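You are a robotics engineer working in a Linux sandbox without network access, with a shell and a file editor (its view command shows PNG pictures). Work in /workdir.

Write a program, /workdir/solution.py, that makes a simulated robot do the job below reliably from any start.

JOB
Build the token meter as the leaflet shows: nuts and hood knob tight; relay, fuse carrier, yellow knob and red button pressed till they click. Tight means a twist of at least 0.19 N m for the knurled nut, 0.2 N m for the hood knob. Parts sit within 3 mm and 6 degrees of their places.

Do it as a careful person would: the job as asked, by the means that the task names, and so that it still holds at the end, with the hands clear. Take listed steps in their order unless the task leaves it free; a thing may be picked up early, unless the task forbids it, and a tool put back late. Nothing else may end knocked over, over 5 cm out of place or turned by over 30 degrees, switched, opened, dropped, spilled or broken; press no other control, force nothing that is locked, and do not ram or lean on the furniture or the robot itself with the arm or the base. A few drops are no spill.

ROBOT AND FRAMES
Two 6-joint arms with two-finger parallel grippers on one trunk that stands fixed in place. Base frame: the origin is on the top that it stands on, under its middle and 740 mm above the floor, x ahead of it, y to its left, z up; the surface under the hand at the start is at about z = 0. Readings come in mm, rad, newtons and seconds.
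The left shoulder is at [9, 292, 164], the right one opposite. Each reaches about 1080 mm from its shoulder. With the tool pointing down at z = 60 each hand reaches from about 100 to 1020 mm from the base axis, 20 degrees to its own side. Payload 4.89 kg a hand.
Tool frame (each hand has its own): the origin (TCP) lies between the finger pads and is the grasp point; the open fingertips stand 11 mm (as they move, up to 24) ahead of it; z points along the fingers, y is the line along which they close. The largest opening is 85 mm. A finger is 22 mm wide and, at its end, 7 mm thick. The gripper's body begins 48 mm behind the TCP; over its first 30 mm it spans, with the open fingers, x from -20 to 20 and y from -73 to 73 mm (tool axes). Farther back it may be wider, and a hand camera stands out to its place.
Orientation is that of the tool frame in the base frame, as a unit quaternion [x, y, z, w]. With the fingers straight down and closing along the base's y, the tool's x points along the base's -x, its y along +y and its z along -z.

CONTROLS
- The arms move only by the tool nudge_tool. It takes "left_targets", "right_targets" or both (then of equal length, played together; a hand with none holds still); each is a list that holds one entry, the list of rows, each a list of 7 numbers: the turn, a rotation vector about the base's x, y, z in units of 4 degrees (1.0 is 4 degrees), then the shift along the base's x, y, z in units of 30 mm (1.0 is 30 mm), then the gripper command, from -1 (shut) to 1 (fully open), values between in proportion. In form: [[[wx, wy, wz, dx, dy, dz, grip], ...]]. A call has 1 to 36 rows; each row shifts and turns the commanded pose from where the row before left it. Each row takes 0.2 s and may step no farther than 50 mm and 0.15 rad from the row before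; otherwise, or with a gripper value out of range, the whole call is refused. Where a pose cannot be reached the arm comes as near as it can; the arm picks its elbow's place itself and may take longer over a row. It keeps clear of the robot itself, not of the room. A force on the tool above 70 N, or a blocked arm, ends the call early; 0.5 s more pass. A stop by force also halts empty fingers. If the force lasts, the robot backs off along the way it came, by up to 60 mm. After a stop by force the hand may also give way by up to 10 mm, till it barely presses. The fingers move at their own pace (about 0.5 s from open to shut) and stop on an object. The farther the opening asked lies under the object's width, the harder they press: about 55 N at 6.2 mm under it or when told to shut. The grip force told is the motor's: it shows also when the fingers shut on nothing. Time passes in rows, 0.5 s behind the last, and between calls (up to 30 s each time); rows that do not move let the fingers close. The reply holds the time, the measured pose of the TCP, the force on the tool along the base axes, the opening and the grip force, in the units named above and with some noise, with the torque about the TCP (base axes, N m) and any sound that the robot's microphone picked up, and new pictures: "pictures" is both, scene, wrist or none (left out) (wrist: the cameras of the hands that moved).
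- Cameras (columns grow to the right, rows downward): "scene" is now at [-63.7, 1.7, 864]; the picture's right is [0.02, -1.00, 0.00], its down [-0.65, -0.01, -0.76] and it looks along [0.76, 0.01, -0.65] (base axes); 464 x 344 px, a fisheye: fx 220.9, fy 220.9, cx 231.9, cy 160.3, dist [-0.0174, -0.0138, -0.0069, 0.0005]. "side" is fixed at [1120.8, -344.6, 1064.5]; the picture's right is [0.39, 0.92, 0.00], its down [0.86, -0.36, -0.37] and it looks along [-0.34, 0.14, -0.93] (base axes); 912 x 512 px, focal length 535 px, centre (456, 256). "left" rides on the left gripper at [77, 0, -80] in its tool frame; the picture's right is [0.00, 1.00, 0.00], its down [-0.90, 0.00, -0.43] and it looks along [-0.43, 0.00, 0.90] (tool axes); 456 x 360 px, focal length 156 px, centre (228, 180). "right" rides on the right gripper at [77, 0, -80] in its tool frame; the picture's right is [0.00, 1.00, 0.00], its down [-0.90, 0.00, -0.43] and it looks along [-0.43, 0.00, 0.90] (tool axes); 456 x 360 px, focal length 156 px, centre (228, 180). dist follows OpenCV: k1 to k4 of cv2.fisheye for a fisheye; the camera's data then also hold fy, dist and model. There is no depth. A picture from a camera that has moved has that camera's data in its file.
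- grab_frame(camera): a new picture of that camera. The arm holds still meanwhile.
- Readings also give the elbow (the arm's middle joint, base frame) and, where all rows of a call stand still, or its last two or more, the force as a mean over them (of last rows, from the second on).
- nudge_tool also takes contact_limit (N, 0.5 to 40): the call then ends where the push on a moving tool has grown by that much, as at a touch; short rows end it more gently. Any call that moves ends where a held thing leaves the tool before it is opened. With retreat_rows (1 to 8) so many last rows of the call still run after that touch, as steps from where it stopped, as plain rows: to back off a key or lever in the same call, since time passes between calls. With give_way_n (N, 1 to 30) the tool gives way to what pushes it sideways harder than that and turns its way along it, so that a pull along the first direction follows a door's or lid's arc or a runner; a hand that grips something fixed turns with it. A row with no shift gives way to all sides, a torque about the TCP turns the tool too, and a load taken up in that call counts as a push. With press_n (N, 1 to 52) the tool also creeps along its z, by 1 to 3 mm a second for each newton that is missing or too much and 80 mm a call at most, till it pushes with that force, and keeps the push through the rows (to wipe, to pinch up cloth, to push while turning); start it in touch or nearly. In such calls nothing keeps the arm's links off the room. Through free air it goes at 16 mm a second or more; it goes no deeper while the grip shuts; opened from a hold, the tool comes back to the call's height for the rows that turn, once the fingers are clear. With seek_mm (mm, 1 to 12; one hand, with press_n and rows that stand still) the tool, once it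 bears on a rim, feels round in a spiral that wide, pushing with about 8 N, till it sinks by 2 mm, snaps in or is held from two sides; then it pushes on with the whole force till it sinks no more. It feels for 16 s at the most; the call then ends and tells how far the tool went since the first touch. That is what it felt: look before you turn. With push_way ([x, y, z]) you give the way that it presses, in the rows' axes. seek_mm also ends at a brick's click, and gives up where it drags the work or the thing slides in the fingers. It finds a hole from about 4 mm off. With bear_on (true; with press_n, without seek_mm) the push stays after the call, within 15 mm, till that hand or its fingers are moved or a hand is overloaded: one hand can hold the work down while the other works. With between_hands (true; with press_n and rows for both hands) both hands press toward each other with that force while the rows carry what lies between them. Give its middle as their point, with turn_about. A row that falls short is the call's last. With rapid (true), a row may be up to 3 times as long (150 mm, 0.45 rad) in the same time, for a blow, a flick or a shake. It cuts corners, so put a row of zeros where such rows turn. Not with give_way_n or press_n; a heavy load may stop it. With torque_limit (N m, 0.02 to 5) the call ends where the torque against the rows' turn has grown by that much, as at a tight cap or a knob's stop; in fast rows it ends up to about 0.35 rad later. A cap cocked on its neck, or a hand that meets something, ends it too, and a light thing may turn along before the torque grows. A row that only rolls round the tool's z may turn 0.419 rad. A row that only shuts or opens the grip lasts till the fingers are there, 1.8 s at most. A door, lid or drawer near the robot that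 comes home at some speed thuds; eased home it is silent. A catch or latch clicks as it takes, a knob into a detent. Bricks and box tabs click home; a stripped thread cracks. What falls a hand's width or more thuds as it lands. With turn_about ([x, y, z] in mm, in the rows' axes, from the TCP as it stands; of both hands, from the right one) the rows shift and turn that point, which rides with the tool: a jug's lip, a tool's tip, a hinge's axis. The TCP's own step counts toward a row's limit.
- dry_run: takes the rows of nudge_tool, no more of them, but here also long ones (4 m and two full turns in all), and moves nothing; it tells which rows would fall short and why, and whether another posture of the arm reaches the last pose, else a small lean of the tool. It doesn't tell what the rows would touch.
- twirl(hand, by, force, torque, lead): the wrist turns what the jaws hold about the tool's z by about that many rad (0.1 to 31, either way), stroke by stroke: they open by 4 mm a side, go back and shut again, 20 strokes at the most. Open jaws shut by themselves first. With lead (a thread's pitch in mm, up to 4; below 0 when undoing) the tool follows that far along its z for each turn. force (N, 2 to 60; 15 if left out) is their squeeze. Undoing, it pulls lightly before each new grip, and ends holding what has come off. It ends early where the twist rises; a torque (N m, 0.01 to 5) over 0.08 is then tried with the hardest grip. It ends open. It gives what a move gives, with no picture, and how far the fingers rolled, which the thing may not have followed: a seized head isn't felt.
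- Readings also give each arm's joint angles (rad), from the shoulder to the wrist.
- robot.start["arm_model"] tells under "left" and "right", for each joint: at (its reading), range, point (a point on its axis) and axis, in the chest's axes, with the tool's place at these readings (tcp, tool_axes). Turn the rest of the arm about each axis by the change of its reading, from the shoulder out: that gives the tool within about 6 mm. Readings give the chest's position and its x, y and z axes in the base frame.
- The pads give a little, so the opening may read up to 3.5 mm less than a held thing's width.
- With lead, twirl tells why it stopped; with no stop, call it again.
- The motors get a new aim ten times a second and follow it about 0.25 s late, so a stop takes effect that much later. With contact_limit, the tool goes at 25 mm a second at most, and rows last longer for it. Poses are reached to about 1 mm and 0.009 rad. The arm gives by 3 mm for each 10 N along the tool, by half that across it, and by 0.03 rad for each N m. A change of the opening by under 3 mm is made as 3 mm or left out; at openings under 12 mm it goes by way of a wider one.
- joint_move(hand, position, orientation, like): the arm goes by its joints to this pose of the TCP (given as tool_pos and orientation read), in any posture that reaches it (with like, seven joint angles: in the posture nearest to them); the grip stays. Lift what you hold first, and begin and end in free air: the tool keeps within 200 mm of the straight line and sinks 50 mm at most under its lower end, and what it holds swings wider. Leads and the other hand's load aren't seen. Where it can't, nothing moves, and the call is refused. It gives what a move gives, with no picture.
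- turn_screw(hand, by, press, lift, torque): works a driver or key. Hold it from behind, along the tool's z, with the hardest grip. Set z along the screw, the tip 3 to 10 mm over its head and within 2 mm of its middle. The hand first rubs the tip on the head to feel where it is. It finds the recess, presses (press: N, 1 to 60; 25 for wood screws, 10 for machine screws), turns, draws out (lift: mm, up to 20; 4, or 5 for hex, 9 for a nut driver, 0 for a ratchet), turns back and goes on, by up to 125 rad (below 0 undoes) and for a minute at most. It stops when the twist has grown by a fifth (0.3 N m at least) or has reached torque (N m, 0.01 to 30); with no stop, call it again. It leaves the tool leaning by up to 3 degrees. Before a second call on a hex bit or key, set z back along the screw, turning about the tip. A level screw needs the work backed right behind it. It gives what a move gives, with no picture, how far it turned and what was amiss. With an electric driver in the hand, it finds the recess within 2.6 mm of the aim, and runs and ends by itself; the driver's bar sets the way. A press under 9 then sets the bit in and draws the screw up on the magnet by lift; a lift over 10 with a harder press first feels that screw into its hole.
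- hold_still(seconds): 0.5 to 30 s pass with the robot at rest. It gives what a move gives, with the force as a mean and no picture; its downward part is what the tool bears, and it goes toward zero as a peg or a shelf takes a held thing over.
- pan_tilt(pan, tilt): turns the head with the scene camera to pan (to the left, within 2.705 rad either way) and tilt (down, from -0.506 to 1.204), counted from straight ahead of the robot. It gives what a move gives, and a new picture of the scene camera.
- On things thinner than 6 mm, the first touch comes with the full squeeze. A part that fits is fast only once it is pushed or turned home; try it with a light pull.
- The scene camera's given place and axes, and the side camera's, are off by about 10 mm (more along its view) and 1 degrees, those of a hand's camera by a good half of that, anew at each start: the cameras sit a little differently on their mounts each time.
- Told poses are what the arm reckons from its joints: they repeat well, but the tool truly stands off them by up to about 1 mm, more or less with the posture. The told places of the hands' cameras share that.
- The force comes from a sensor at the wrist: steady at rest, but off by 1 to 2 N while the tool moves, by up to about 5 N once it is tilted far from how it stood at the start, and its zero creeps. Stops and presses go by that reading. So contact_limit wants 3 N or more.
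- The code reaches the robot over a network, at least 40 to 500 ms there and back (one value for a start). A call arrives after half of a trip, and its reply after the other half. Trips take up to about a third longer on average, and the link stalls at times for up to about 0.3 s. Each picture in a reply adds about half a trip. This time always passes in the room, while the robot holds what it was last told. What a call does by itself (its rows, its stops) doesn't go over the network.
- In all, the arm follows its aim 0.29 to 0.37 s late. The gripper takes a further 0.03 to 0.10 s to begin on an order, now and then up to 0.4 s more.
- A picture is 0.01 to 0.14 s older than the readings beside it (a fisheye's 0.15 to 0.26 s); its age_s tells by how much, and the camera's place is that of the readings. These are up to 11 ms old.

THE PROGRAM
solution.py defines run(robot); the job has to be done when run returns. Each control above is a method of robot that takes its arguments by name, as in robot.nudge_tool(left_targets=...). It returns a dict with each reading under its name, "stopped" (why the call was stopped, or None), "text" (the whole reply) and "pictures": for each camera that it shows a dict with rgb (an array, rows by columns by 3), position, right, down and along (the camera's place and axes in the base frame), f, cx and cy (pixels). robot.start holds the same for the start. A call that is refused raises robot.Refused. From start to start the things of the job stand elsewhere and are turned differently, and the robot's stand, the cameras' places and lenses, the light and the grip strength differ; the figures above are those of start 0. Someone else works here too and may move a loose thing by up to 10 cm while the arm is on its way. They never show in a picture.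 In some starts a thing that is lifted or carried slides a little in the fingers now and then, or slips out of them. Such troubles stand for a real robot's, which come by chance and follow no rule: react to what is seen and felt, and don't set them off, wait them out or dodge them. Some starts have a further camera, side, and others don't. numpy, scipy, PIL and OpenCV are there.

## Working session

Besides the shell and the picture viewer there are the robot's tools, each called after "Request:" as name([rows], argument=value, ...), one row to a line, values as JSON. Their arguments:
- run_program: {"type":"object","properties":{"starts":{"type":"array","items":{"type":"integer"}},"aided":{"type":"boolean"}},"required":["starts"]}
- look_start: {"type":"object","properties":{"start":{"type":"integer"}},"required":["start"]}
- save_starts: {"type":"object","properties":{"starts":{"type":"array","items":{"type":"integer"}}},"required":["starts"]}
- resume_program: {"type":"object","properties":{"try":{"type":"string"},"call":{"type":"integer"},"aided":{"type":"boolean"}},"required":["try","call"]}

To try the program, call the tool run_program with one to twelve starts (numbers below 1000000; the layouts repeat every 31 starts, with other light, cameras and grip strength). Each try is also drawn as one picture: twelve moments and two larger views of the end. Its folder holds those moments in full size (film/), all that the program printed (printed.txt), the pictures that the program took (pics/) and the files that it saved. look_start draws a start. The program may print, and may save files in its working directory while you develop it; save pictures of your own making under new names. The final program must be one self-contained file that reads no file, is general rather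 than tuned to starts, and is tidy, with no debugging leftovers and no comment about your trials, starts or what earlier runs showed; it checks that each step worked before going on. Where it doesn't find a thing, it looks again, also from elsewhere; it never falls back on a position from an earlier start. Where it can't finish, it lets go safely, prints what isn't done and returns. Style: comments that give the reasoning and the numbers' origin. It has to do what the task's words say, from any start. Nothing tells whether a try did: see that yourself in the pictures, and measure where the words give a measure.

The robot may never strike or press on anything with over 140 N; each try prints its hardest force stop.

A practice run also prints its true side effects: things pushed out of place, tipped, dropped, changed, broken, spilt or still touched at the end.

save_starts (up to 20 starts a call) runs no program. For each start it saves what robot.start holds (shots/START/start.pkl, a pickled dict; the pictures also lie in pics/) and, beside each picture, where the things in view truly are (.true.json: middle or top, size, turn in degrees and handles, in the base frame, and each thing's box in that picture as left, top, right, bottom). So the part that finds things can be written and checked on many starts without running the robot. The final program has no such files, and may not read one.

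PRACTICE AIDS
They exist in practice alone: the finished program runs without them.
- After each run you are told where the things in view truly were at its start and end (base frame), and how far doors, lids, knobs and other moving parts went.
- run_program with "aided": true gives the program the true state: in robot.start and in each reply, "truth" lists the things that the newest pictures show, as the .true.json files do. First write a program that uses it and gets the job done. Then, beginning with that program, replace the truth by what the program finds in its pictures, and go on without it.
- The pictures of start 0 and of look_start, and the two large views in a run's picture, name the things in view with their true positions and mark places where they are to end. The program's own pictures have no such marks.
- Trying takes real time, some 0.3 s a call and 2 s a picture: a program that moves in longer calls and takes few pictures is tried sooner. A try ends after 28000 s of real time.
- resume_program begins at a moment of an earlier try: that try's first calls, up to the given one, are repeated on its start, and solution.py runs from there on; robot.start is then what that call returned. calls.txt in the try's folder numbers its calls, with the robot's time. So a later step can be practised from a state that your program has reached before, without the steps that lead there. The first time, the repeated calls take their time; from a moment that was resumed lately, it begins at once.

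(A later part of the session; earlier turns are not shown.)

Request:
run_program(starts=[132,133,134,135,136,137,138,139,140,141,142,143])

```text
start 132: the program ran to its end; ended at 2390 s after 805 calls; force stops 0; side effects: none; picture: runs/026_start132/film.png
truly, at the start (base frame, mm): timer board middle [603.0, -594.0, 13.0], turned -157.0 degrees; transformer middle [815.0, -710.0, 16.0], turned -85.0 degrees; token track middle [775.0, -512.0, 12.0], turned -158.0 degrees; gauge rail middle [890.0, -701.0, 6.0], turned 1.0 degrees; round magnet middle [925.0, -410.0, 9.0], turned -37.0 degrees; track cover middle [843.0, -82.0, 9.0], turned -178.0 degrees; cash cup middle [955.0, -516.0, 20.0], turned -113.0 degrees; meter hood middle [682.0, 75.0, 41.0], turned 180.0 degrees; relay middle [809.0, -408.0, 10.0], turned 179.0 degrees; fuse carrier middle [901.0, -601.0, 6.0], turned -137.0 degrees; knurled nut middle [947.0, -213.0, 8.0], turned -146.0 degrees; knurled nut middle [837.0, -11.0, 8.0], turned 155.0 degrees; hood knob middle [910.0, 65.0, 9.0], turned 138.0 degrees; minutes knob middle [632.0, -351.0, 9.0], turned -1.0 degrees; return button middle [886.0, 229.0, 9.0], turned -172.0 degrees; meter leaflet middle [473.0, -254.0, 133.0], turned 85.0 degrees
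truly, at the end (base frame, mm): timer board middle [745.0, -320.0, 29.0], turned 90.0 degrees; transformer middle [827.0, -340.0, 24.0], turned 90.0 degrees; token track middle [748.0, -194.0, 20.0], turned 90.0 degrees; gauge rail middle [760.0, -201.0, 25.0], turned 90.0 degrees; track cover middle [748.0, -194.0, 41.0], turned -90.0 degrees; cash cup middle [827.0, -188.0, 28.0], turned -90.0 degrees; meter hood middle [784.0, -250.0, 49.0], turned 90.0 degrees; relay middle [827.0, -295.0, 24.0], turned 90.0 degrees; fuse carrier middle [827.0, -258.0, 23.0], turned 90.0 degrees; knurled nut middle [739.0, -155.0, 43.0], turned -55.0 degrees; knurled nut middle [755.0, -235.0, 43.0], turned -122.0 degrees; hood knob middle [785.0, -275.0, 78.0], turned -142.0 degrees; minutes knob middle [785.0, -338.0, 80.0], turned 104.0 degrees; return button middle [788.0, -150.0, 80.0], turned -91.0 degrees; meter leaflet middle [473.0, -254.0, 133.0], turned 85.0 degrees
relay: the relay does not click
The token meter is built.

start 133: the program ran to its end; ended at 2943 s after 1038 calls; force stops 0; side effects: none; picture: runs/026_start133/film.png
truly, at the start (base frame, mm): timer board middle [689.0, -338.0, 13.0], turned 168.0 degrees; transformer middle [644.0, -512.0, 16.0], turned 161.0 degrees; token track middle [853.0, -354.0, 12.0], turned -99.0 degrees; gauge rail middle [676.0, -431.0, 6.0], turned 132.0 degrees; round magnet middle [879.0, 90.0, 9.0], turned -70.0 degrees; track cover middle [910.0, -111.0, 9.0], turned 84.0 degrees; cash cup middle [743.0, -430.0, 20.0], turned -105.0 degrees; meter hood middle [632.0, 224.0, 41.0], turned -61.0 degrees; relay middle [912.0, -250.0, 10.0], turned 78.0 degrees; fuse carrier middle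 [800.0, -545.0, 6.0], turned 94.0 degrees; knurled nut middle [656.0, -186.0, 8.0], turned 46.0 degrees; knurled nut middle [952.0, 263.0, 8.0], turned -95.0 degrees; hood knob middle [807.0, 89.0, 9.0], turned -80.0 degrees; minutes knob middle [941.0, -404.0, 9.0], turned -152.0 degrees; return button middle [893.0, -24.0, 9.0], turned 171.0 degrees; meter leaflet middle [515.0, -234.0, 133.0], turned 88.0 degrees
truly, at the end (base frame, mm): timer board middle [744.0, -220.0, 29.0], turned 90.0 degrees; transformer middle [826.0, -240.0, 24.0], turned 90.0 degrees; token track middle [747.0, -95.0, 20.0], turned 90.0 degrees; gauge rail middle [759.0, -102.0, 25.0], turned 90.0 degrees; round magnet middle [738.0, -83.0, 22.0], turned 27.0 degrees; track cover middle [745.0, -95.0, 41.0], turned 90.0 degrees; cash cup middle [825.0, -89.0, 28.0], turned -90.0 degrees; meter hood middle [783.0, -150.0, 49.0], turned 90.0 degrees; relay middle [826.0, -195.0, 24.0], turned 90.0 degrees; fuse carrier middle [826.0, -158.0, 23.0], turned -90.0 degrees; knurled nut middle [754.0, -135.0, 43.0], turned 85.0 degrees; knurled nut middle [738.0, -55.0, 43.0], turned -85.0 degrees; hood knob middle [784.0, -175.0, 78.0], turned -7.0 degrees; minutes knob middle [784.0, -238.0, 80.0], turned -62.0 degrees; return button middle [787.0, -50.0, 80.0], turned -148.0 degrees; meter leaflet middle [516.0, -234.0, 133.0], turned 88.0 degrees
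transformer: the transformer has slid in the fingers
relay: the part slipped out of the right hand
relay: the part slipped out of the right hand
relay: the relay does not click
relay: the part slipped out of the right hand
fuse carrier: the fuse carrier does not click
The token meter is built.

start 134: the program ran to its end; ended at 1804 s after 762 calls; force stops 0; side effects: none; picture: runs/026_start134/film.png
truly, at the start (base frame, mm): timer board middle [857.0, -577.0, 13.0], turned -132.0 degrees; transformer middle [758.0, -595.0, 16.0], turned -90.0 degrees; token track middle [900.0, -322.0, 12.0], turned -1.0 degrees; gauge rail middle [720.0, -340.0, 6.0], turned 13.0 degrees; round magnet middle [750.0, -454.0, 9.0], turned -48.0 degrees; track cover middle [952.0, -200.0, 9.0], turned -120.0 degrees; cash cup middle [893.0, -449.0, 20.0], turned -57.0 degrees; meter hood middle [620.0, 229.0, 41.0], turned -44.0 degrees; relay middle [775.0, -336.0, 10.0], turned -48.0 degrees; fuse carrier middle [666.0, -50.0, 6.0], turned 39.0 degrees; knurled nut middle [914.0, 30.0, 8.0], turned 100.0 degrees; knurled nut middle [844.0, 5.0, 8.0], turned -9.0 degrees; hood knob middle [796.0, 28.0, 9.0], turned -12.0 degrees; minutes knob middle [805.0, -412.0, 9.0], turned 74.0 degrees; return button middle [863.0, 107.0, 9.0], turned 40.0 degrees; meter leaflet middle [525.0, -208.0, 133.0], turned 88.0 degrees
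truly, at the end (base frame, mm): timer board middle [745.0, -220.0, 29.0], turned 90.0 degrees; transformer middle [826.0, -240.0, 24.0], turned 90.0 degrees; token track middle [745.0, -95.0, 20.0], turned 90.0 degrees; gauge rail middle [757.0, -101.0, 25.0], turned 89.0 degrees; round magnet middle [736.0, -83.0, 22.0], turned 48.0 degrees; track cover middle [746.0, -95.0, 41.0], turned -90.0 degrees; cash cup middle [826.0, -88.0, 28.0], turned -90.0 degrees; meter hood middle [784.0, -150.0, 49.0], turned 90.0 degrees; relay middle [826.0, -195.0, 24.0], turned 90.0 degrees; fuse carrier middle [826.0, -158.0, 23.0], turned 90.0 degrees; knurled nut middle [738.0, -55.0, 43.0], turned 173.0 degrees; knurled nut middle [754.0, -135.0, 43.0], turned 87.0 degrees; hood knob middle [784.0, -175.0, 78.0], turned 83.0 degrees; minutes knob middle [784.0, -238.0, 80.0], turned 156.0 degrees; return button middle [787.0, -50.0, 80.0], turned 79.0 degrees
The token meter is built.

start 135: the program ran to its end; ended at 3358 s after 1103 calls; force stops 0; side effects: none; picture: runs/026_start135/film.png
truly, at the start (base frame, mm): timer board middle [736.0, -360.0, 13.0], turned 56.0 degrees; transformer middle [961.0, -523.0, 16.0], turned -175.0 degrees; token track middle [849.0, -368.0, 12.0], turned -95.0 degrees; gauge rail middle [921.0, -375.0, 6.0], turned -153.0 degrees; round magnet middle [974.0, -425.0, 9.0], turned -22.0 degrees; track cover middle [938.0, -102.0, 9.0], turned -73.0 degrees; cash cup middle [843.0, -488.0, 20.0], turned 19.0 degrees; meter hood middle [661.0, 172.0, 41.0], turned 175.0 degrees; relay middle [975.0, -367.0, 10.0], turned 84.0 degrees; fuse carrier middle [957.0, -285.0, 6.0], turned -154.0 degrees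; knurled nut middle [905.0, -246.0, 8.0], turned -163.0 degrees; knurled nut middle [746.0, 21.0, 8.0], turned -42.0 degrees; hood knob middle [881.0, 289.0, 9.0], turned 166.0 degrees; minutes knob middle [729.0, -562.0, 9.0], turned -4.0 degrees; return button middle [959.0, -8.0, 9.0], turned -162.0 degrees; meter leaflet middle [571.0, -222.0, 133.0], turned 93.0 degrees
truly, at the end (base frame, mm): timer board middle [746.0, -220.0, 29.0], turned 90.0 degrees; transformer middle [828.0, -240.0, 24.0], turned -89.0 degrees; token track middle [748.0, -95.0, 20.0], turned 90.0 degrees; gauge rail middle [760.0, -102.0, 25.0], turned -90.0 degrees; round magnet middle [739.0, -83.0, 22.0], turned 81.0 degrees; track cover middle [748.0, -95.0, 41.0], turned -90.0 degrees; cash cup middle [827.0, -88.0, 28.0], turned -89.0 degrees; meter hood middle [786.0, -150.0, 49.0], turned 90.0 degrees; relay middle [828.0, -195.0, 24.0], turned -90.0 degrees; fuse carrier middle [828.0, -158.0, 23.0], turned -90.0 degrees; knurled nut middle [739.0, -55.0, 43.0], turned -71.0 degrees; knurled nut middle [755.0, -135.0, 43.0], turned 128.0 degrees; hood knob middle [786.0, -175.0, 78.0], turned -117.0 degrees; minutes knob middle [786.0, -238.0, 80.0], turned 156.0 degrees; return button middle [788.0, -50.0, 80.0], turned -61.0 degrees
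transformer: the transformer is not where it was seen
relay: the part slipped out of the right hand
fuse carrier: the fuse carrier does not click
token track: the part slipped out of the right hand
knurled nut: the part slipped out of the right hand
knurled nut: the part slipped out of the right hand
yellow knob: the part slipped out of the right hand
The token meter is built.

start 136: the program ran to its end; ended at 2831 s after 931 calls; force stops 0; side effects: none; picture: runs/026_start136/film.png
truly, at the start (base frame, mm): timer board middle [777.0, -482.0, 13.0], turned -22.0 degrees; transformer middle [985.0, -278.0, 16.0], turned 104.0 degrees; token track middle [668.0, -470.0, 12.0], turned -91.0 degrees; gauge rail middle [925.0, -375.0, 6.0], turned 41.0 degrees; round magnet middle [844.0, -410.0, 9.0], turned -50.0 degrees; track cover middle [930.0, 26.0, 9.0], turned 132.0 degrees; cash cup middle [877.0, -623.0, 20.0], turned -163.0 degrees; meter hood middle [669.0, 162.0, 41.0], turned -171.0 degrees; relay middle [927.0, -287.0, 10.0], turned -89.0 degrees; fuse carrier middle [926.0, -209.0, 6.0], turned 140.0 degrees; knurled nut middle [651.0, -115.0, 8.0], turned 93.0 degrees; knurled nut middle [657.0, -53.0, 8.0], turned 5.0 degrees; hood knob middle [936.0, 115.0, 9.0], turned -131.0 degrees; minutes knob middle [657.0, -259.0, 9.0], turned 61.0 degrees; return button middle [884.0, 136.0, 9.0], turned -137.0 degrees; meter leaflet middle [490.0, -223.0, 133.0], turned 91.0 degrees
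truly, at the end (base frame, mm): timer board middle [745.0, -220.0, 29.0], turned 90.0 degrees; transformer middle [827.0, -240.0, 24.0], turned -90.0 degrees; token track middle [747.0, -96.0, 20.0], turned 90.0 degrees; gauge rail middle [759.0, -102.0, 25.0], turned 90.0 degrees; round magnet middle [738.0, -83.0, 22.0], turned 97.0 degrees; track cover middle [746.0, -95.0, 41.0], turned 91.0 degrees; cash cup middle [827.0, -88.0, 28.0], turned -89.0 degrees; meter hood middle [785.0, -150.0, 49.0], turned 90.0 degrees; relay middle [827.0, -195.0, 24.0], turned 90.0 degrees; fuse carrier middle [827.0, -158.0, 23.0], turned -90.0 degrees; knurled nut middle [738.0, -55.0, 43.0], turned -175.0 degrees; knurled nut middle [755.0, -135.0, 43.0], turned 105.0 degrees; hood knob middle [785.0, -175.0, 78.0], turned -36.0 degrees; minutes knob middle [785.0, -238.0, 80.0], turned 152.0 degrees; return button middle [787.0, -50.0, 80.0], turned -42.0 degrees
relay: the relay does not click
fuse carrier: the fuse carrier does not click
magnet: the part slipped out of the right hand
hood: the hood has slid in the fingers
hood: the hood has slid in the fingers
The token meter is built.

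start 137: the program ran to its end; ended at 2630 s after 766 calls; force stops 0; side effects: none; picture: runs/026_start137/film.png
truly, at the start (base frame, mm): timer board middle [746.0, -414.0, 13.0], turned -10.0 degrees; transformer middle [950.0, -342.0, 16.0], turned -121.0 degrees; token track middle [942.0, -206.0, 12.0], turned -134.0 degrees; gauge rail middle [1012.0, -325.0, 6.0], turned 96.0 degrees; round magnet middle [665.0, -244.0, 9.0], turned -65.0 degrees; track cover middle [919.0, -49.0, 9.0], turned 101.0 degrees; cash cup middle [793.0, -337.0, 20.0], turned 178.0 degrees; meter hood middle [634.0, 226.0, 41.0], turned 144.0 degrees; relay middle [674.0, -499.0, 10.0], turned -139.0 degrees; fuse carrier middle [885.0, -412.0, 6.0], turned -122.0 degrees; knurled nut middle [879.0, 154.0, 8.0], turned 166.0 degrees; knurled nut middle [997.0, -36.0, 8.0], turned 52.0 degrees; hood knob middle [777.0, 27.0, 9.0], turned 115.0 degrees; minutes knob middle [667.0, -100.0, 9.0], turned -167.0 degrees; return button middle [950.0, 222.0, 9.0], turned 62.0 degrees; meter leaflet middle [517.0, -178.0, 133.0], turned 96.0 degrees
truly, at the end (base frame, mm): timer board middle [745.0, -219.0, 29.0], turned 90.0 degrees; transformer middle [827.0, -239.0, 24.0], turned 91.0 degrees; token track middle [747.0, -94.0, 20.0], turned 90.0 degrees; gauge rail middle [759.0, -101.0, 25.0], turned 90.0 degrees; round magnet middle [737.0, -82.0, 22.0], turned -11.0 degrees; track cover middle [747.0, -94.0, 41.0], turned -90.0 degrees; cash cup middle [827.0, -87.0, 28.0], turned 90.0 degrees; meter hood middle [634.0, 207.0, 41.0], turned 140.0 degrees; relay middle [827.0, -195.0, 24.0], turned 90.0 degrees; fuse carrier middle [827.0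, -158.0, 23.0], turned 90.0 degrees; knurled nut middle [755.0, -135.0, 43.0], turned -135.0 degrees; knurled nut middle [739.0, -55.0, 43.0], turned -131.0 degrees; hood knob middle [760.0, 20.0, 9.0], turned -175.0 degrees; minutes knob middle [667.0, -100.0, 9.0], turned -167.0 degrees; return button middle [702.0, 50.0, 9.0], turned 101.0 degrees; meter leaflet middle [517.0, -178.0, 133.0], turned 96.0 degrees
timer board: the part slipped out of the right hand
token track: the token track is not where it was seen
track cover: the track cover has slid in the fingers
knurled nut: the part slipped out of the left hand
cash cup: the cash cup has slid in the fingers
hood: the part slipped out of the right hand
hood: the right hand has no free way to [ 560. -600.  340.]
hood: the right hand has no free way to [ 560. -600.  340.]
hood: the right hand has no free way to [ 560. -600.  340.]
hood: the right hand has no free way to [ 560. -600.  340.]
hood: the right hand has no free way to [ 560. -600.  340.]
hood: the right hand has no free way to [ 560. -600.  340.]
hood: the right hand has no free way to [ 560. -600.  340.]
Stopped: the hood could not be fitted. Not fitted: hood, hood knob, red button, yellow knob

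start 138: the program ran to its end; ended at 2277 s after 791 calls; force stops 0; side effects: none; picture: runs/026_start138/film.png
truly, at the start (base frame, mm): timer board middle [698.0, -587.0, 13.0], turned 88.0 degrees; transformer middle [777.0, -339.0, 16.0], turned 10.0 degrees; token track middle [891.0, -376.0, 12.0], turned -16.0 degrees; gauge rail middle [930.0, -171.0, 6.0], turned -78.0 degrees; round magnet middle [940.0, -279.0, 9.0], turned -58.0 degrees; track cover middle [905.0, 94.0, 9.0], turned 118.0 degrees; cash cup middle [853.0, -508.0, 20.0], turned 25.0 degrees; meter hood middle [673.0, 184.0, 41.0], turned 125.0 degrees; relay middle [700.0, -417.0, 10.0], turned -39.0 degrees; fuse carrier middle [722.0, -512.0, 6.0], turned 66.0 degrees; knurled nut middle [635.0, -108.0, 8.0], turned -144.0 degrees; knurled nut middle [984.0, -72.0, 8.0], turned 34.0 degrees; hood knob middle [985.0, 71.0, 9.0], turned 40.0 degrees; minutes knob middle [968.0, -441.0, 9.0], turned -8.0 degrees; return button middle [967.0, 338.0, 9.0], turned -101.0 degrees; meter leaflet middle [483.0, -253.0, 133.0], turned 92.0 degrees
truly, at the end (base frame, mm): timer board middle [746.0, -220.0, 29.0], turned 90.0 degrees; transformer middle [827.0, -240.0, 24.0], turned -90.0 degrees; token track middle [748.0, -96.0, 20.0], turned 90.0 degrees; gauge rail middle [760.0, -103.0, 25.0], turned -90.0 degrees; round magnet middle [739.0, -84.0, 22.0], turned 29.0 degrees; track cover middle [748.0, -95.0, 41.0], turned 90.0 degrees; cash cup middle [827.0, -89.0, 28.0], turned 90.0 degrees; meter hood middle [786.0, -150.0, 49.0], turned 90.0 degrees; relay middle [827.0, -195.0, 24.0], turned 90.0 degrees; fuse carrier middle [827.0, -158.0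, 23.0], turned -90.0 degrees; knurled nut middle [755.0, -135.0, 43.0], turned -43.0 degrees; knurled nut middle [739.0, -55.0, 43.0], turned 98.0 degrees; hood knob middle [785.0, -175.0, 78.0], turned 144.0 degrees; minutes knob middle [785.0, -238.0, 80.0], turned 69.0 degrees; return button middle [788.0, -50.0, 80.0], turned -75.0 degrees; meter leaflet middle [483.0, -253.0, 133.0], turned 92.0 degrees
fuse carrier: the fuse carrier does not click
The token meter is built.

start 139: the program ran to its end; ended at 1904 s after 734 calls; force stops 0; side effects: none; picture: runs/026_start139/film.png
truly, at the start (base frame, mm): timer board middle [962.0, -428.0, 13.0], turned 111.0 degrees; transformer middle [610.0, -454.0, 16.0], turned -114.0 degrees; token track middle [765.0, -519.0, 12.0], turned 176.0 degrees; gauge rail middle [845.0, -323.0, 6.0], turned -29.0 degrees; round magnet middle [672.0, -83.0, 9.0], turned 59.0 degrees; track cover middle [846.0, 56.0, 9.0], turned 88.0 degrees; cash cup middle [905.0, -566.0, 20.0], turned -79.0 degrees; meter hood middle [748.0, 265.0, 41.0], turned -158.0 degrees; relay middle [810.0, -394.0, 10.0], turned -108.0 degrees; fuse carrier middle [962.0, -247.0, 6.0], turned -123.0 degrees; knurled nut middle [952.0, 235.0, 8.0], turned 66.0 degrees; knurled nut middle [700.0, 25.0, 8.0], turned 168.0 degrees; hood knob middle [936.0, 347.0, 9.0], turned 37.0 degrees; minutes knob middle [768.0, -323.0, 9.0], turned -113.0 degrees; return button middle [970.0, 1.0, 9.0], turned 171.0 degrees; meter leaflet middle [518.0, -198.0, 133.0], turned 89.0 degrees
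truly, at the end (base frame, mm): timer board middle [745.0, -220.0, 29.0], turned 90.0 degrees; transformer middle [827.0, -241.0, 24.0], turned 90.0 degrees; token track middle [748.0, -95.0, 20.0], turned 90.0 degrees; gauge rail middle [760.0, -102.0, 25.0], turned -90.0 degrees; round magnet middle [738.0, -84.0, 22.0], turned 145.0 degrees; track cover middle [746.0, -95.0, 41.0], turned 89.0 degrees; cash cup middle [826.0, -89.0, 28.0], turned -89.0 degrees; meter hood middle [785.0, -150.0, 49.0], turned 90.0 degrees; relay middle [827.0, -195.0, 24.0], turned 90.0 degrees; fuse carrier middle [827.0, -158.0, 23.0], turned 90.0 degrees; knurled nut middle [739.0, -55.0, 43.0], turned 143.0 degrees; knurled nut middle [755.0, -135.0, 43.0], turned -120.0 degrees; hood knob middle [785.0, -175.0, 78.0], turned 100.0 degrees; minutes knob middle [785.0, -238.0, 80.0], turned -56.0 degrees; return button middle [788.0, -50.0, 80.0], turned -158.0 degrees
timer board: the timer board is not where it was seen
The token meter is built.

start 140: the program ran to its end; ended at 2511 s after 954 calls; force stops 0; side effects: none; picture: runs/026_start140/film.png
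truly, at the start (base frame, mm): timer board middle [663.0, -496.0, 13.0], turned 177.0 degrees; transformer middle [757.0, -436.0, 16.0], turned -79.0 degrees; token track middle [858.0, -513.0, 12.0], turned 167.0 degrees; gauge rail middle [753.0, -571.0, 6.0], turned -127.0 degrees; round magnet middle [842.0, -16.0, 9.0], turned -73.0 degrees; track cover middle [937.0, -162.0, 9.0], turned 27.0 degrees; cash cup middle [829.0, -684.0, 20.0], turned 79.0 degrees; meter hood middle [816.0, 154.0, 41.0], turned -82.0 degrees; relay middle [680.0, -318.0, 10.0], turned -179.0 degrees; fuse carrier middle [679.0, -587.0, 6.0], turned 37.0 degrees; knurled nut middle [963.0, -406.0, 8.0], turned -57.0 degrees; knurled nut middle [939.0, 136.0, 8.0], turned 7.0 degrees; hood knob middle [743.0, -64.0, 9.0], turned -32.0 degrees; minutes knob middle [625.0, -586.0, 9.0], turned 166.0 degrees; return button middle [935.0, -88.0, 9.0], turned 176.0 degrees; meter leaflet middle [542.0, -212.0, 133.0], turned 87.0 degrees
truly, at the end (base frame, mm): timer board middle [745.0, -321.0, 29.0], turned 90.0 degrees; transformer middle [827.0, -341.0, 24.0], turned 90.0 degrees; token track middle [747.0, -195.0, 20.0], turned 90.0 degrees; gauge rail middle [759.0, -203.0, 25.0], turned -90.0 degrees; round magnet middle [738.0, -183.0, 22.0], turned -169.0 degrees; track cover middle [746.0, -195.0, 41.0], turned 90.0 degrees; cash cup middle [827.0, -189.0, 28.0], turned -90.0 degrees; meter hood middle [785.0, -251.0, 49.0], turned 90.0 degrees; relay middle [827.0, -295.0, 24.0], turned 90.0 degrees; fuse carrier middle [826.0, -258.0, 23.0], turned 90.0 degrees; knurled nut middle [754.0, -236.0, 43.0], turned -143.0 degrees; knurled nut middle [738.0, -156.0, 43.0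], turned 78.0 degrees; hood knob middle [785.0, -276.0, 78.0], turned 46.0 degrees; minutes knob middle [785.0, -339.0, 80.0], turned -96.0 degrees; return button middle [787.0, -150.0, 80.0], turned -97.0 degrees
token track: the token track is not where it was seen
magnet: the magnet does not go into its seat
knurled nut: the part slipped out of the right hand
cash cup: the cash cup has slid in the fingers
The token meter is built.

start 141: the program ran to its end; ended at 2453 s after 853 calls; force stops 0; side effects: none; picture: runs/026_start141/film.png
truly, at the start (base frame, mm): timer board middle [831.0, -343.0, 13.0], turned 109.0 degrees; transformer middle [724.0, -579.0, 16.0], turned -80.0 degrees; token track middle [935.0, -283.0, 12.0], turned 48.0 degrees; gauge rail middle [621.0, -199.0, 6.0], turned -100.0 degrees; round magnet middle [947.0, -209.0, 9.0], turned 94.0 degrees; track cover middle [955.0, 14.0, 9.0], turned 165.0 degrees; cash cup middle [785.0, -493.0, 20.0], turned -111.0 degrees; meter hood middle [758.0, 263.0, 41.0], turned -6.0 degrees; relay middle [758.0, -312.0, 10.0], turned 109.0 degrees; fuse carrier middle [903.0, -454.0, 6.0], turned 76.0 degrees; knurled nut middle [947.0, -152.0, 8.0], turned 146.0 degrees; knurled nut middle [978.0, 340.0, 8.0], turned 137.0 degrees; hood knob middle [644.0, 30.0, 9.0], turned -156.0 degrees; minutes knob middle [911.0, -579.0, 9.0], turned -129.0 degrees; return button middle [892.0, 88.0, 9.0], turned 78.0 degrees; meter leaflet middle [486.0, -242.0, 133.0], turned 88.0 degrees
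truly, at the end (base frame, mm): timer board middle [744.0, -220.0, 29.0], turned 90.0 degrees; transformer middle [826.0, -240.0, 24.0], turned 91.0 degrees; token track middle [745.0, -95.0, 20.0], turned 90.0 degrees; gauge rail middle [757.0, -102.0, 25.0], turned -89.0 degrees; round magnet middle [736.0, -83.0, 22.0], turned -137.0 degrees; track cover middle [746.0, -95.0, 41.0], turned 91.0 degrees; cash cup middle [825.0, -88.0, 28.0], turned 90.0 degrees; meter hood middle [784.0, -150.0, 49.0], turned 90.0 degrees; relay middle [826.0, -195.0, 24.0], turned 90.0 degrees; fuse carrier middle [826.0, -158.0, 23.0], turned 90.0 degrees; knurled nut middle [754.0, -135.0, 43.0], turned -92.0 degrees; knurled nut middle [738.0, -55.0, 43.0], turned -149.0 degrees; hood knob middle [784.0, -175.0, 78.0], turned -78.0 degrees; minutes knob middle [784.0, -238.0, 80.0], turned -45.0 degrees; return button middle [787.0, -50.0, 80.0], turned 164.0 degrees; meter leaflet middle [486.0, -242.0, 133.0], turned 88.0 degrees
knurled nut: the part slipped out of the right hand
cash cup: the part slipped out of the right hand
The token meter is built.

start 142: the program ran to its end; ended at 1989 s after 703 calls; force stops 0; side effects: none; picture: runs/026_start142/film.png
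truly, at the start (base frame, mm): timer board middle [989.0, -410.0, 13.0], turned 128.0 degrees; transformer middle [725.0, -574.0, 16.0], turned 129.0 degrees; token track middle [750.0, -377.0, 12.0], turned 37.0 degrees; gauge rail middle [657.0, -238.0, 6.0], turned 3.0 degrees; round magnet middle [906.0, -460.0, 9.0], turned -36.0 degrees; track cover middle [970.0, -21.0, 9.0], turned -163.0 degrees; cash cup middle [889.0, -383.0, 20.0], turned -84.0 degrees; meter hood middle [692.0, 250.0, 41.0], turned 118.0 degrees; relay middle [806.0, -526.0, 10.0], turned -121.0 degrees; fuse carrier middle [650.0, -104.0, 6.0], turned -10.0 degrees; knurled nut middle [985.0, 88.0, 8.0], turned 80.0 degrees; knurled nut middle [950.0, 237.0, 8.0], turned 50.0 degrees; hood knob middle [851.0, 47.0, 9.0], turned 154.0 degrees; minutes knob middle [896.0, -202.0, 9.0], turned -179.0 degrees; return button middle [652.0, -28.0, 9.0], turned -26.0 degrees; meter leaflet middle [495.0, -263.0, 133.0], turned 97.0 degrees
truly, at the end (base frame, mm): timer board middle [746.0, -221.0, 29.0], turned 90.0 degrees; transformer middle [828.0, -241.0, 24.0], turned -90.0 degrees; token track middle [748.0, -96.0, 20.0], turned 90.0 degrees; gauge rail middle [761.0, -103.0, 25.0], turned 90.0 degrees; round magnet middle [739.0, -83.0, 22.0], turned 33.0 degrees; track cover middle [748.0, -96.0, 41.0], turned -90.0 degrees; cash cup middle [827.0, -89.0, 28.0], turned -90.0 degrees; meter hood middle [786.0, -151.0, 49.0], turned 90.0 degrees; relay middle [827.0, -195.0, 24.0], turned 90.0 degrees; fuse carrier middle [827.0, -158.0, 23.0], turned 90.0 degrees; knurled nut middle [739.0, -55.0, 43.0], turned 168.0 degrees; knurled nut middle [755.0, -135.0, 43.0], turned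 130.0 degrees; hood knob middle [785.0, -175.0, 78.0], turned -108.0 degrees; minutes knob middle [785.0, -238.0, 80.0], turned 111.0 degrees; return button middle [788.0, -50.0, 80.0], turned 53.0 degrees; meter leaflet middle [495.0, -263.0, 133.0], turned 97.0 degrees
yellow knob: the yellow knob has slid in the fingers
The token meter is built.

start 143: the program ran to its end; ended at 3990 s after 1003 calls; force stops 0; side effects: tm magnet on the floor; picture: runs/026_start143/film.png
truly, at the start (base frame, mm): timer board middle [975.0, -432.0, 13.0], turned 164.0 degrees; transformer middle [978.0, -320.0, 16.0], turned 38.0 degrees; token track middle [806.0, -453.0, 12.0], turned 125.0 degrees; gauge rail middle [901.0, -498.0, 6.0], turned 100.0 degrees; round magnet middle [816.0, -590.0, 9.0], turned 125.0 degrees; track cover middle [944.0, -188.0, 9.0], turned -24.0 degrees; cash cup middle [612.0, -514.0, 20.0], turned -87.0 degrees; meter hood middle [727.0, 154.0, 41.0], turned -14.0 degrees; relay middle [724.0, -579.0, 10.0], turned -46.0 degrees; fuse carrier middle [678.0, -488.0, 6.0], turned 36.0 degrees; knurled nut middle [723.0, -53.0, 8.0], turned -166.0 degrees; knurled nut middle [616.0, -193.0, 8.0], turned 5.0 degrees; hood knob middle [782.0, -69.0, 9.0], turned 171.0 degrees; minutes knob middle [660.0, -301.0, 9.0], turned 55.0 degrees; return button middle [941.0, -64.0, 9.0], turned 67.0 degrees; meter leaflet middle [473.0, -241.0, 133.0], turned 92.0 degrees
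truly, at the end (base frame, mm): timer board middle [745.0, -320.0, 29.0], turned 90.0 degrees; transformer middle [827.0, -340.0, 24.0], turned -90.0 degrees; token track middle [747.0, -194.0, 20.0], turned 90.0 degrees; gauge rail middle [901.0, -498.0, 6.0], turned 100.0 degrees; round magnet middle [560.0, -710.0, -733.0], turned -119.0 degrees; track cover middle [944.0, -188.0, 9.0], turned -24.0 degrees; cash cup middle [612.0, -514.0, 20.0], turned -87.0 degrees; meter hood middle [727.0, 154.0, 41.0], turned -14.0 degrees; relay middle [827.0, -295.0, 24.0], turned 90.0 degrees; fuse carrier middle [827.0, -258.0, 23.0], turned -90.0 degrees; knurled nut middle [723.0, -53.0, 8.0], turned -166.0 degrees; knurled nut middle [623.0, -199.0, 8.0], turned 7.0 degrees; hood knob middle [782.0, -69.0, 9.0], turned 171.0 degrees; minutes knob middle [660.0, -301.0, 9.0], turned 55.0 degrees; return button middle [941.0, -64.0, 9.0], turned 67.0 degrees
relay: the relay does not click
fuse carrier: the part slipped out of the right hand
fuse carrier: the part slipped out of the right hand
magnet: the part slipped out of the right hand
magnet: the magnet was not found
magnet: the right hand has no room for a look
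magnet: the magnet was not found
magnet: the magnet was not found
magnet: the magnet was not found
magnet: the magnet was not found
magnet: the magnet was not found
Stopped: the magnet could not be fitted. Not fitted: magnet, gauge rail, track cover, knurled nut, knurled nut, cash cup, hood, hood knob, red button, yellow knob
```

```bash
cd /workdir && ls runs/026_start137 runs/026_start143 && cat runs/026_start137/printed.txt && wc -l runs/026_start137/calls.txt && tail -60 runs/026_start137/calls.txt | cut -c1-220
```

```text
runs/026_start137:
calls.txt
film
film.png
pics
printed.txt
solution.py

runs/026_start143:
calls.txt
film
film.png
pics
printed.txt
solution.py
timer board: the part slipped out of the right hand
token track: the token track is not where it was seen
track cover: the track cover has slid in the fingers
knurled nut: the part slipped out of the left hand
cash cup: the cash cup has slid in the fingers
hood: the part slipped out of the right hand
hood: the right hand has no free way to [ 560. -600.  340.]
hood: the right hand has no free way to [ 560. -600.  340.]
hood: the right hand has no free way to [ 560. -600.  340.]
hood: the right hand has no free way to [ 560. -600.  340.]
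hood: the right hand has no free way to [ 560. -600.  340.]
hood: the right hand has no free way to [ 560. -600.  340.]
hood: the right hand has no free way to [ 560. -600.  340.]
Stopped: the hood could not be fitted. Not fitted: hood, hood knob, red button, yellow knob
766 runs/026_start137/calls.txt
707 2429.2 s nudge_tool
708 2430.8 s nudge_tool
709 2433.8 s nudge_tool
710 2436.4 s nudge_tool
711 2444.8 s nudge_tool
712 2448.7 s nudge_tool
713 2456.9 s nudge_tool
714 2462.3 s nudge_tool
715 2464.6 s nudge_tool
716 2466.3 s nudge_tool
717 2468.5 s nudge_tool
718 2472.3 s nudge_tool
719 2473.8 s nudge_tool
720 2479.0 s nudge_tool
721 2480.5 s nudge_tool
722 2482.4 s nudge_tool
723 2486.2 s nudge_tool
724 2489.8 s nudge_tool
725 2491.3 s nudge_tool
726 2495.1 s nudge_tool
727 2501.5 s nudge_tool
728 2506.7 s nudge_tool
729 2512.1 s nudge_tool
730 2516.5 s nudge_tool
731 2519.8 s nudge_tool
732 2522.2 s nudge_tool
733 2523.9 s nudge_tool
734 2525.7 s nudge_tool
735 2527.2 s nudge_tool
736 2528.5 s nudge_tool
737 2533.5 s nudge_tool
738 2535.1 s nudge_tool
739 2537.0 s nudge_tool
740 2541.0 s nudge_tool
741 2542.9 s nudge_tool
742 2546.4 s nudge_tool
743 2548.0 s nudge_tool
744 2551.8 s nudge_tool
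745 2557.2 s nudge_tool
746 2562.6 s nudge_tool
747 2565.3 s nudge_tool
748 2570.2 s nudge_tool
749 2573.6 s nudge_tool
750 2577.3 s nudge_tool
751 2582.0 s nudge_tool
752 2586.5 s nudge_tool
753 2594.0 s nudge_tool
754 2602.3 s nudge_tool
755 2604.5 s nudge_tool
756 2610.2 s nudge_tool
757 2612.0 s nudge_tool
758 2613.5 s nudge_tool
759 2615.1 s nudge_tool
760 2616.2 s nudge_tool
761 2617.4 s nudge_tool
762 2618.6 s nudge_tool
763 2623.8 s nudge_tool
764 2625.4 s nudge_tool
765 2627.3 s nudge_tool
766 2629.3 s nudge_tool
```

View /workdir/runs/026_start137/film.png

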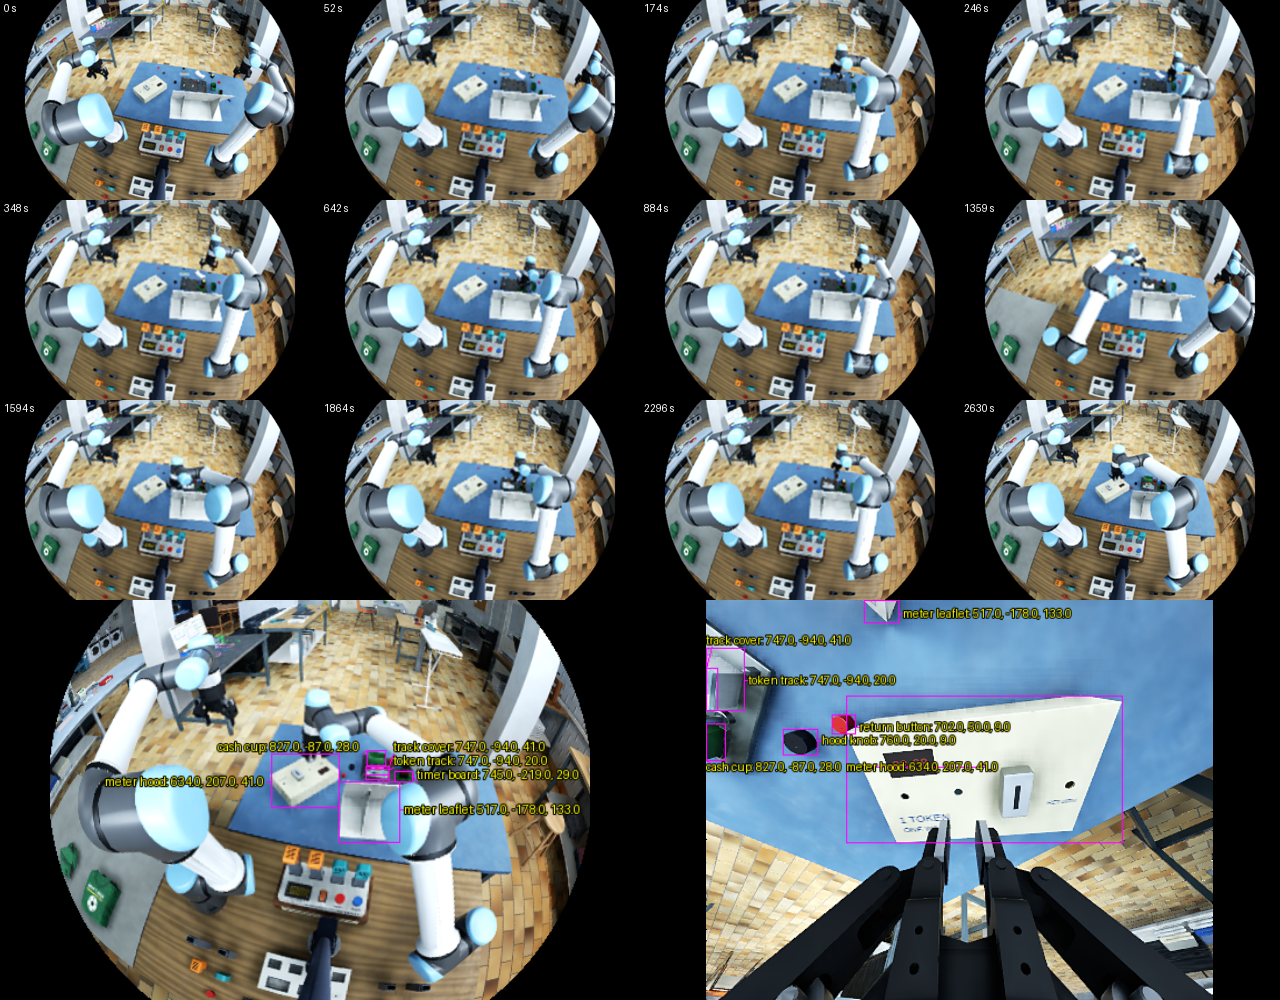

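View /workdir/runs/026_start143/film.png

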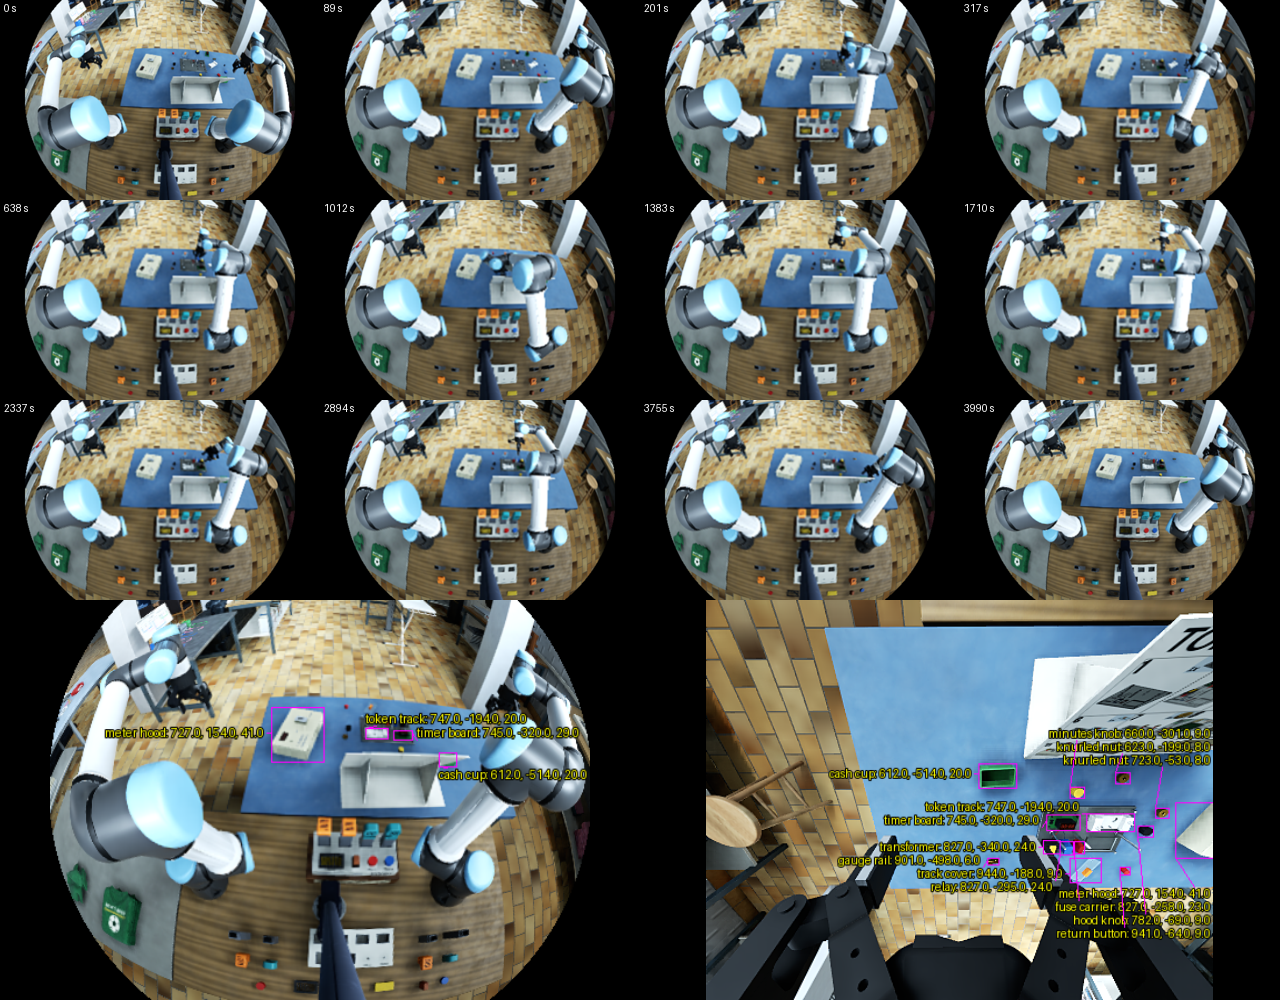

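```bash
cd /workdir && ls src dev && wc -l src/* && cat src/m4_planning.py
```

```text
dev:
aided.py
ba.py
base.py
bv.py
bv2.py
c1.py
c2.py
cache_0.pkl
cache_1.pkl
cache_10.pkl
cache_11.pkl
cache_2.pkl
cache_3.pkl
cache_4.pkl
cache_5.pkl
cache_6.pkl
cache_7.pkl
cache_8.pkl
cache_9.pkl
cam.py
cases.py
col.py
col2.py
colours.pkl
crops.py
cv.py
d1.py
d2.py
d3.py
d4.py
d5.py
d5.sh
dimfit.py
drop.py
e1.py
e2.py
e3.py
e4.py
e5.py
e6.py
e7.py
e8.py
ed.py
ex.py
f_fing.py
f_parts.py
f_plate.py
f_plate2.py
flip.py
hooks.py
hooks2.py
id1.py
id2.py
kin.py
l1.py
l2.py
ld.py
leaf.py
lf.py
lf2.py
lf3.py
lf4.py
lf5.py
lg.sh
lib.py
mkstate.py
mkworld.py
mont.py
mv.py
mv2.py
nb.py
opt.py
pa.py
plate_d.pkl
plate_d2.pkl
plates.pkl
plates.py
r1.py
reach.py
rp.py
rp2.py
rp3.py
rp4.py
rp5.py
rp6.py
s16.py
sl2.py
slips.py
st.py
state.py
surv.py
sv.py
t1.py
t2.py
t3.py
t4.py
tch.py
truth.py
v1.py
v2.py
vis0.py
vw.py
world.txt
x1.py
x2.py
x3.py
x4.py
x5.py
x6.py
x7.py

src:
m1_geometry.py
m2_parts.py
m3_edges.py
m4_planning.py
m5_grasps.py
m6_hand.py
m6a_colour.py
m7_bench.py
m8_job.py
   100 src/m1_geometry.py
   231 src/m2_parts.py
   174 src/m3_edges.py
   194 src/m4_planning.py
   271 src/m5_grasps.py
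   139 src/m6_hand.py
   228 src/m6a_colour.py
   262 src/m7_bench.py
   529 src/m8_job.py
  2128 total


# ---------------------------------------------------------------- reach and clearance

DOWN = turn('y', 180)   # fingers straight down, camera on the robot's side
CLEAR = 3.0             # least room between the hand and a thing that it is not to touch


def fingertip(gap):
    """How far the tips stand ahead of the TCP: they swing on links, 11 mm open, 24 mm shut."""
    return math.sqrt(57.5 ** 2 - (gap / 2 - 5.5) ** 2) - 33


def finger_boxes(gap):
    """The pad with its narrower end, its backing and the link behind it, in the tool frame."""
    g, t = gap / 2, fingertip(gap)
    return [b for s in (-1, 1) for b in (box(0, s * (g + 3.5), 22, 7, t - 38, t - 3),
                                         box(0, s * (g + 3.5), 16, 7, t - 3, t),
                                         box(0, s * (g + 10.5), 16, 7, t - 38, t - 7),
                                         box(0, s * (g + 16), 27, 32, t - 58, t - 38))]


# The gripper's body, its neck and the camera, each with some 3 mm to spare.
HAND_BOXES = [box(0, 0, 44, 150, -100, -47), box(0, 0, 120, 90, -160, -77),
              box(70, 0, 66, 48, -121, -79)]


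def arm_posture(side, tools):
    """Solves the arm for a stack of tool poses.

    Returns its links as (start, end, radius), the wrist's roll and the slack to its nearest limit.
    The lengths and side offsets are those of robot.start['arm_model']; the radii take in the
    joints' housings.
    """
    inward = 1.0 if side == 'right' else -1.0
    base = np.array([60.0, -420.0 * inward, 164.0])
    x, z, tcp = tools[:, :3, 0], tools[:, :3, 2], tools[:, :3, 3]
    wrist = tcp - 242 * z
    d = wrist - base
    radius = np.hypot(d[:, 0], d[:, 1])
    swing = np.arctan2(d[:, 1], d[:, 0]) - inward * np.arcsin(134 / np.maximum(radius, 134))
    ahead = np.c_[np.cos(swing), np.sin(swing), 0 * swing]
    across = np.c_[-np.sin(swing), np.cos(swing), 0 * swing]
    axis = unit(np.cross(z, across))
    knuckle = wrist - 100 * axis
    out, up = ((knuckle - base) * ahead).sum(1), knuckle[:, 2] - base[2]
    span = np.hypot(out, up)
    bend = np.arccos(np.clip((span ** 2 + 425 ** 2 - 392 ** 2) / (2 * 425 * span), -1, 1))
    rise = (np.arctan2(up, out) + bend)[:, None]
    elbow = base + 425 * (np.cos(rise) * ahead + np.sin(rise) * (0, 0, 1))
    roll = np.degrees(np.arctan2(-(x * np.cross(z, axis)).sum(1), -(x * axis).sum(1)))
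    # Near full stretch (817) the elbow drops fast, and the wrist rolls 175 degrees at most.
    slack = np.minimum(np.minimum(span - 250, 812 - span), 2 * (172 - np.abs(roll)))
    n = inward * across
    links = [(base + 138 * n, elbow + 138 * n, 56), (elbow + 10 * n, elbow + 150 * n, 76),
             (0.25 * base + 0.75 * elbow + 138 * n, elbow + 138 * n, 78),
             (elbow + 7 * n, knuckle - 127 * n, 54), (knuckle - 150 * n, knuckle, 58),
             (knuckle - 15 * axis, wrist, 50), (wrist - 15 * z, tcp - 140 * z, 48)]
    return links, roll, slack


class Solids:
    """Boxes in any pose, gathered from (pose, boxes) pairs."""

    def __init__(self, groups):
        boxes = [(T, np.array(b, float)) for T, group in groups for b in group]
        self.centres = np.array([apply(T, (b[:3] + b[3:]) / 2) for T, b in boxes])
        self.axes = np.array([T[:3, :3] for T, _ in boxes])
        self.halves = np.array([(b[3:] - b[:3]) / 2 for _, b in boxes])

    def lowest(self, frames):
        """The lowest height of these boxes as they ride on each of the frames."""
        up = frames[:, 2, :3]
        hang = (np.abs(up @ self.axes) * self.halves[:, None]).sum(-1)
        return (self.centres @ up.T - hang).min(0) + frames[:, 2, 3]

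    def distance_to_points(self, points):
        least = np.full(points.size // 3, np.inf)
        for part in np.array_split(np.arange(len(least)), len(least) // 5000 + 1):
            local = (points.reshape(-1, 3)[part] - self.centres[:, None]) @ self.axes
            least[part] = (np.maximum(np.abs(local) - self.halves[:, None], 0) ** 2).sum(-1).min(0)
        return np.sqrt(least).reshape(points.shape[:-1])

    def distance_to_solids(self, others, frames):
        """A lower bound on the distance to the others, as they ride on each of the frames."""
        least = np.full(len(frames), np.inf)
        for centre, axes, half in zip(others.centres, others.axes, others.halves):
            at, axes = frames[:, :3, :3] @ centre + frames[:, :3, 3], frames[:, :3, :3] @ axes
            d = self.centres - at[:, None]
            mixed = np.abs(axes.transpose(0, 2, 1)[:, None] @ self.axes)
            there = np.abs(d @ axes) - half - np.einsum('nbij,bj->nbi', mixed, self.halves)
            here = np.abs(np.einsum('nbi,bij->nbj', d, self.axes)) - self.halves - half @ mixed
            gaps = [(np.maximum(side, 0) ** 2).sum(-1) for side in (there, here)]
            least = np.minimum(least, np.sqrt(np.maximum(*gaps).min(1)))
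        return least


def clearance(side, tools, gap, room, load=(), grasping=False):
    """Room left round the arm, the hand and its load at each tool pose; below 0 out of reach.

    Only for grasping may the fingertips come down to the mat or have something between them.
    """
    tools = np.reshape(tools, (-1, 4, 4))
    links, _, least = arm_posture(side, tools)
    reaches = least > 0
    if reaches.any():
        between = [] if grasping else [box(0, 0, 16, gap, -47, fingertip(gap) - 3)]
        hand = Solids([(np.eye(4), finger_boxes(gap) + between + HAND_BOXES), *load])
        free = np.minimum(room.distance_to_solids(hand, tools[reaches]),
                          hand.lowest(tools[reaches]) + 20 * grasping)
        for start, end, radius in links:
            count = 16 if np.linalg.norm(end[0] - start[0]) > 200 else 4
            points = np.linspace(start[reaches], end[reaches], count)
            distance = np.minimum(room.distance_to_points(points), points[..., 2] + 20)
            free = np.minimum(free, distance.min(0) - radius)
        least[reaches] = np.minimum(least[reaches], free)
    return least


def to_chart(side, tool):
    """A tool pose as position, lean and yaw, with the yaw counted on through the wrist's range.

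    A straight line in these six numbers never winds the wrist past its stop.
    """
    z = tool[:3, 2]
    lean = unit(np.array([z[1], -z[0], 0.0])) * math.acos(np.clip(-z[2], -1, 1))
    yaw = yaw_of(pose(axes=Rotation.from_rotvec(-lean).as_matrix()) @ tool @ DOWN)
    rough = -arm_posture(side, tool[None])[1][0]
    return np.r_[tool[:3, 3], np.degrees(lean[:2]), rough + (yaw - rough + 180) % 360 - 180]


def from_chart(points):
    lean = Rotation.from_rotvec(np.radians(np.c_[points[:, 3:5], np.zeros(len(points))]))
    tools = np.tile(np.eye(4), (len(points), 1, 1))
    tools[:, :3, :3] = (lean * Rotation.from_euler('z', points[:, 5:], degrees=True)).as_matrix()
    tools[:, :3, 3] = points[:, :3]
    return tools @ DOWN


def steps_between(a, b, stride, twist):
    """Even steps from a to b on the chart, without a itself."""
    count = max(np.linalg.norm((b - a)[:3]) / stride, np.linalg.norm((b - a)[3:]) / twist, 1)
    return np.linspace(a, b, math.ceil(count) + 1)[1:]


def route(side, start, goal, gap, room, load=()):
    """Corners on the chart of a free way from start to goal, or None.

    The wanted room grows with the distance from either end, so the hand leaves and arrives
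    closely but travels well above everything.
    """
    a, b = to_chart(side, start), to_chart(side, goal)
    at_ends = np.minimum(clearance(side, [start, goal], gap, room, load) - 1, CLEAR)
    # How far the fingers or their load hang below the TCP.
    ends = np.array([start, goal])
    hang = max(ends[:, 2, 3] - Solids([(np.eye(4), finger_boxes(gap)), *load]).lowest(ends))

    def is_free(corners, wanted, growth=0.12):
        for p, q in zip(corners, corners[1:]):
            points = steps_between(p, q, 12, 4)
            way = [np.linalg.norm(points - end, axis=1) for end in (a, b)]
            need = np.minimum(np.minimum(*(c + growth * w for c, w in zip(at_ends, way))), wanted)
            if (clearance(side, from_chart(points), gap, room, load) < need).any():
                return False
        return True

    def raised(p, z):
        return np.r_[p[:2], max(p[2], z), p[3:]]

    def drawn_in(p, z):
        return raised(p, z) - (0.4 * max(z - p[2], 0), 0, 0, 0, 0, 0)

    def candidates():
        if np.linalg.norm((a - b)[:2]) < 60 or min(a[2], b[2]) > hang + 110:
            yield [a, b]
        # So that a load cannot fall far, it climbs on its way and no higher than the things ask.
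        for z in hang + np.array((30, 50, 80, 110, 150, 200, 270)[0 if load else 3:]):
            for top in (raised(a + share * (b - a), z) for share in (0.6, 0.3) if load):
                if is_free([a, top], 20, 0.4):
                    yield [a, top, raised(b, z), b]
            yield [a, raised(a, z), raised(b, z), b]
            yield [a, drawn_in(a, z), drawn_in(b, z), b]
        random = np.random.default_rng(0)
        for _ in range(150):
            p, q = (end + random.normal((0, 0, 50, 0, 0, 0), (25, 25, 30, 6, 6, 10))
                    for end in (a, b))
            middle = random.normal(raised((a + b) / 2, 220), (60, 60, 50, 10, 10, 25))
            yield [a, p, middle, q, b]

    for wanted in (20, 2 * CLEAR, 0.2):
        for corners in candidates():
            if is_free(corners, wanted):
                return corners
    return None
```

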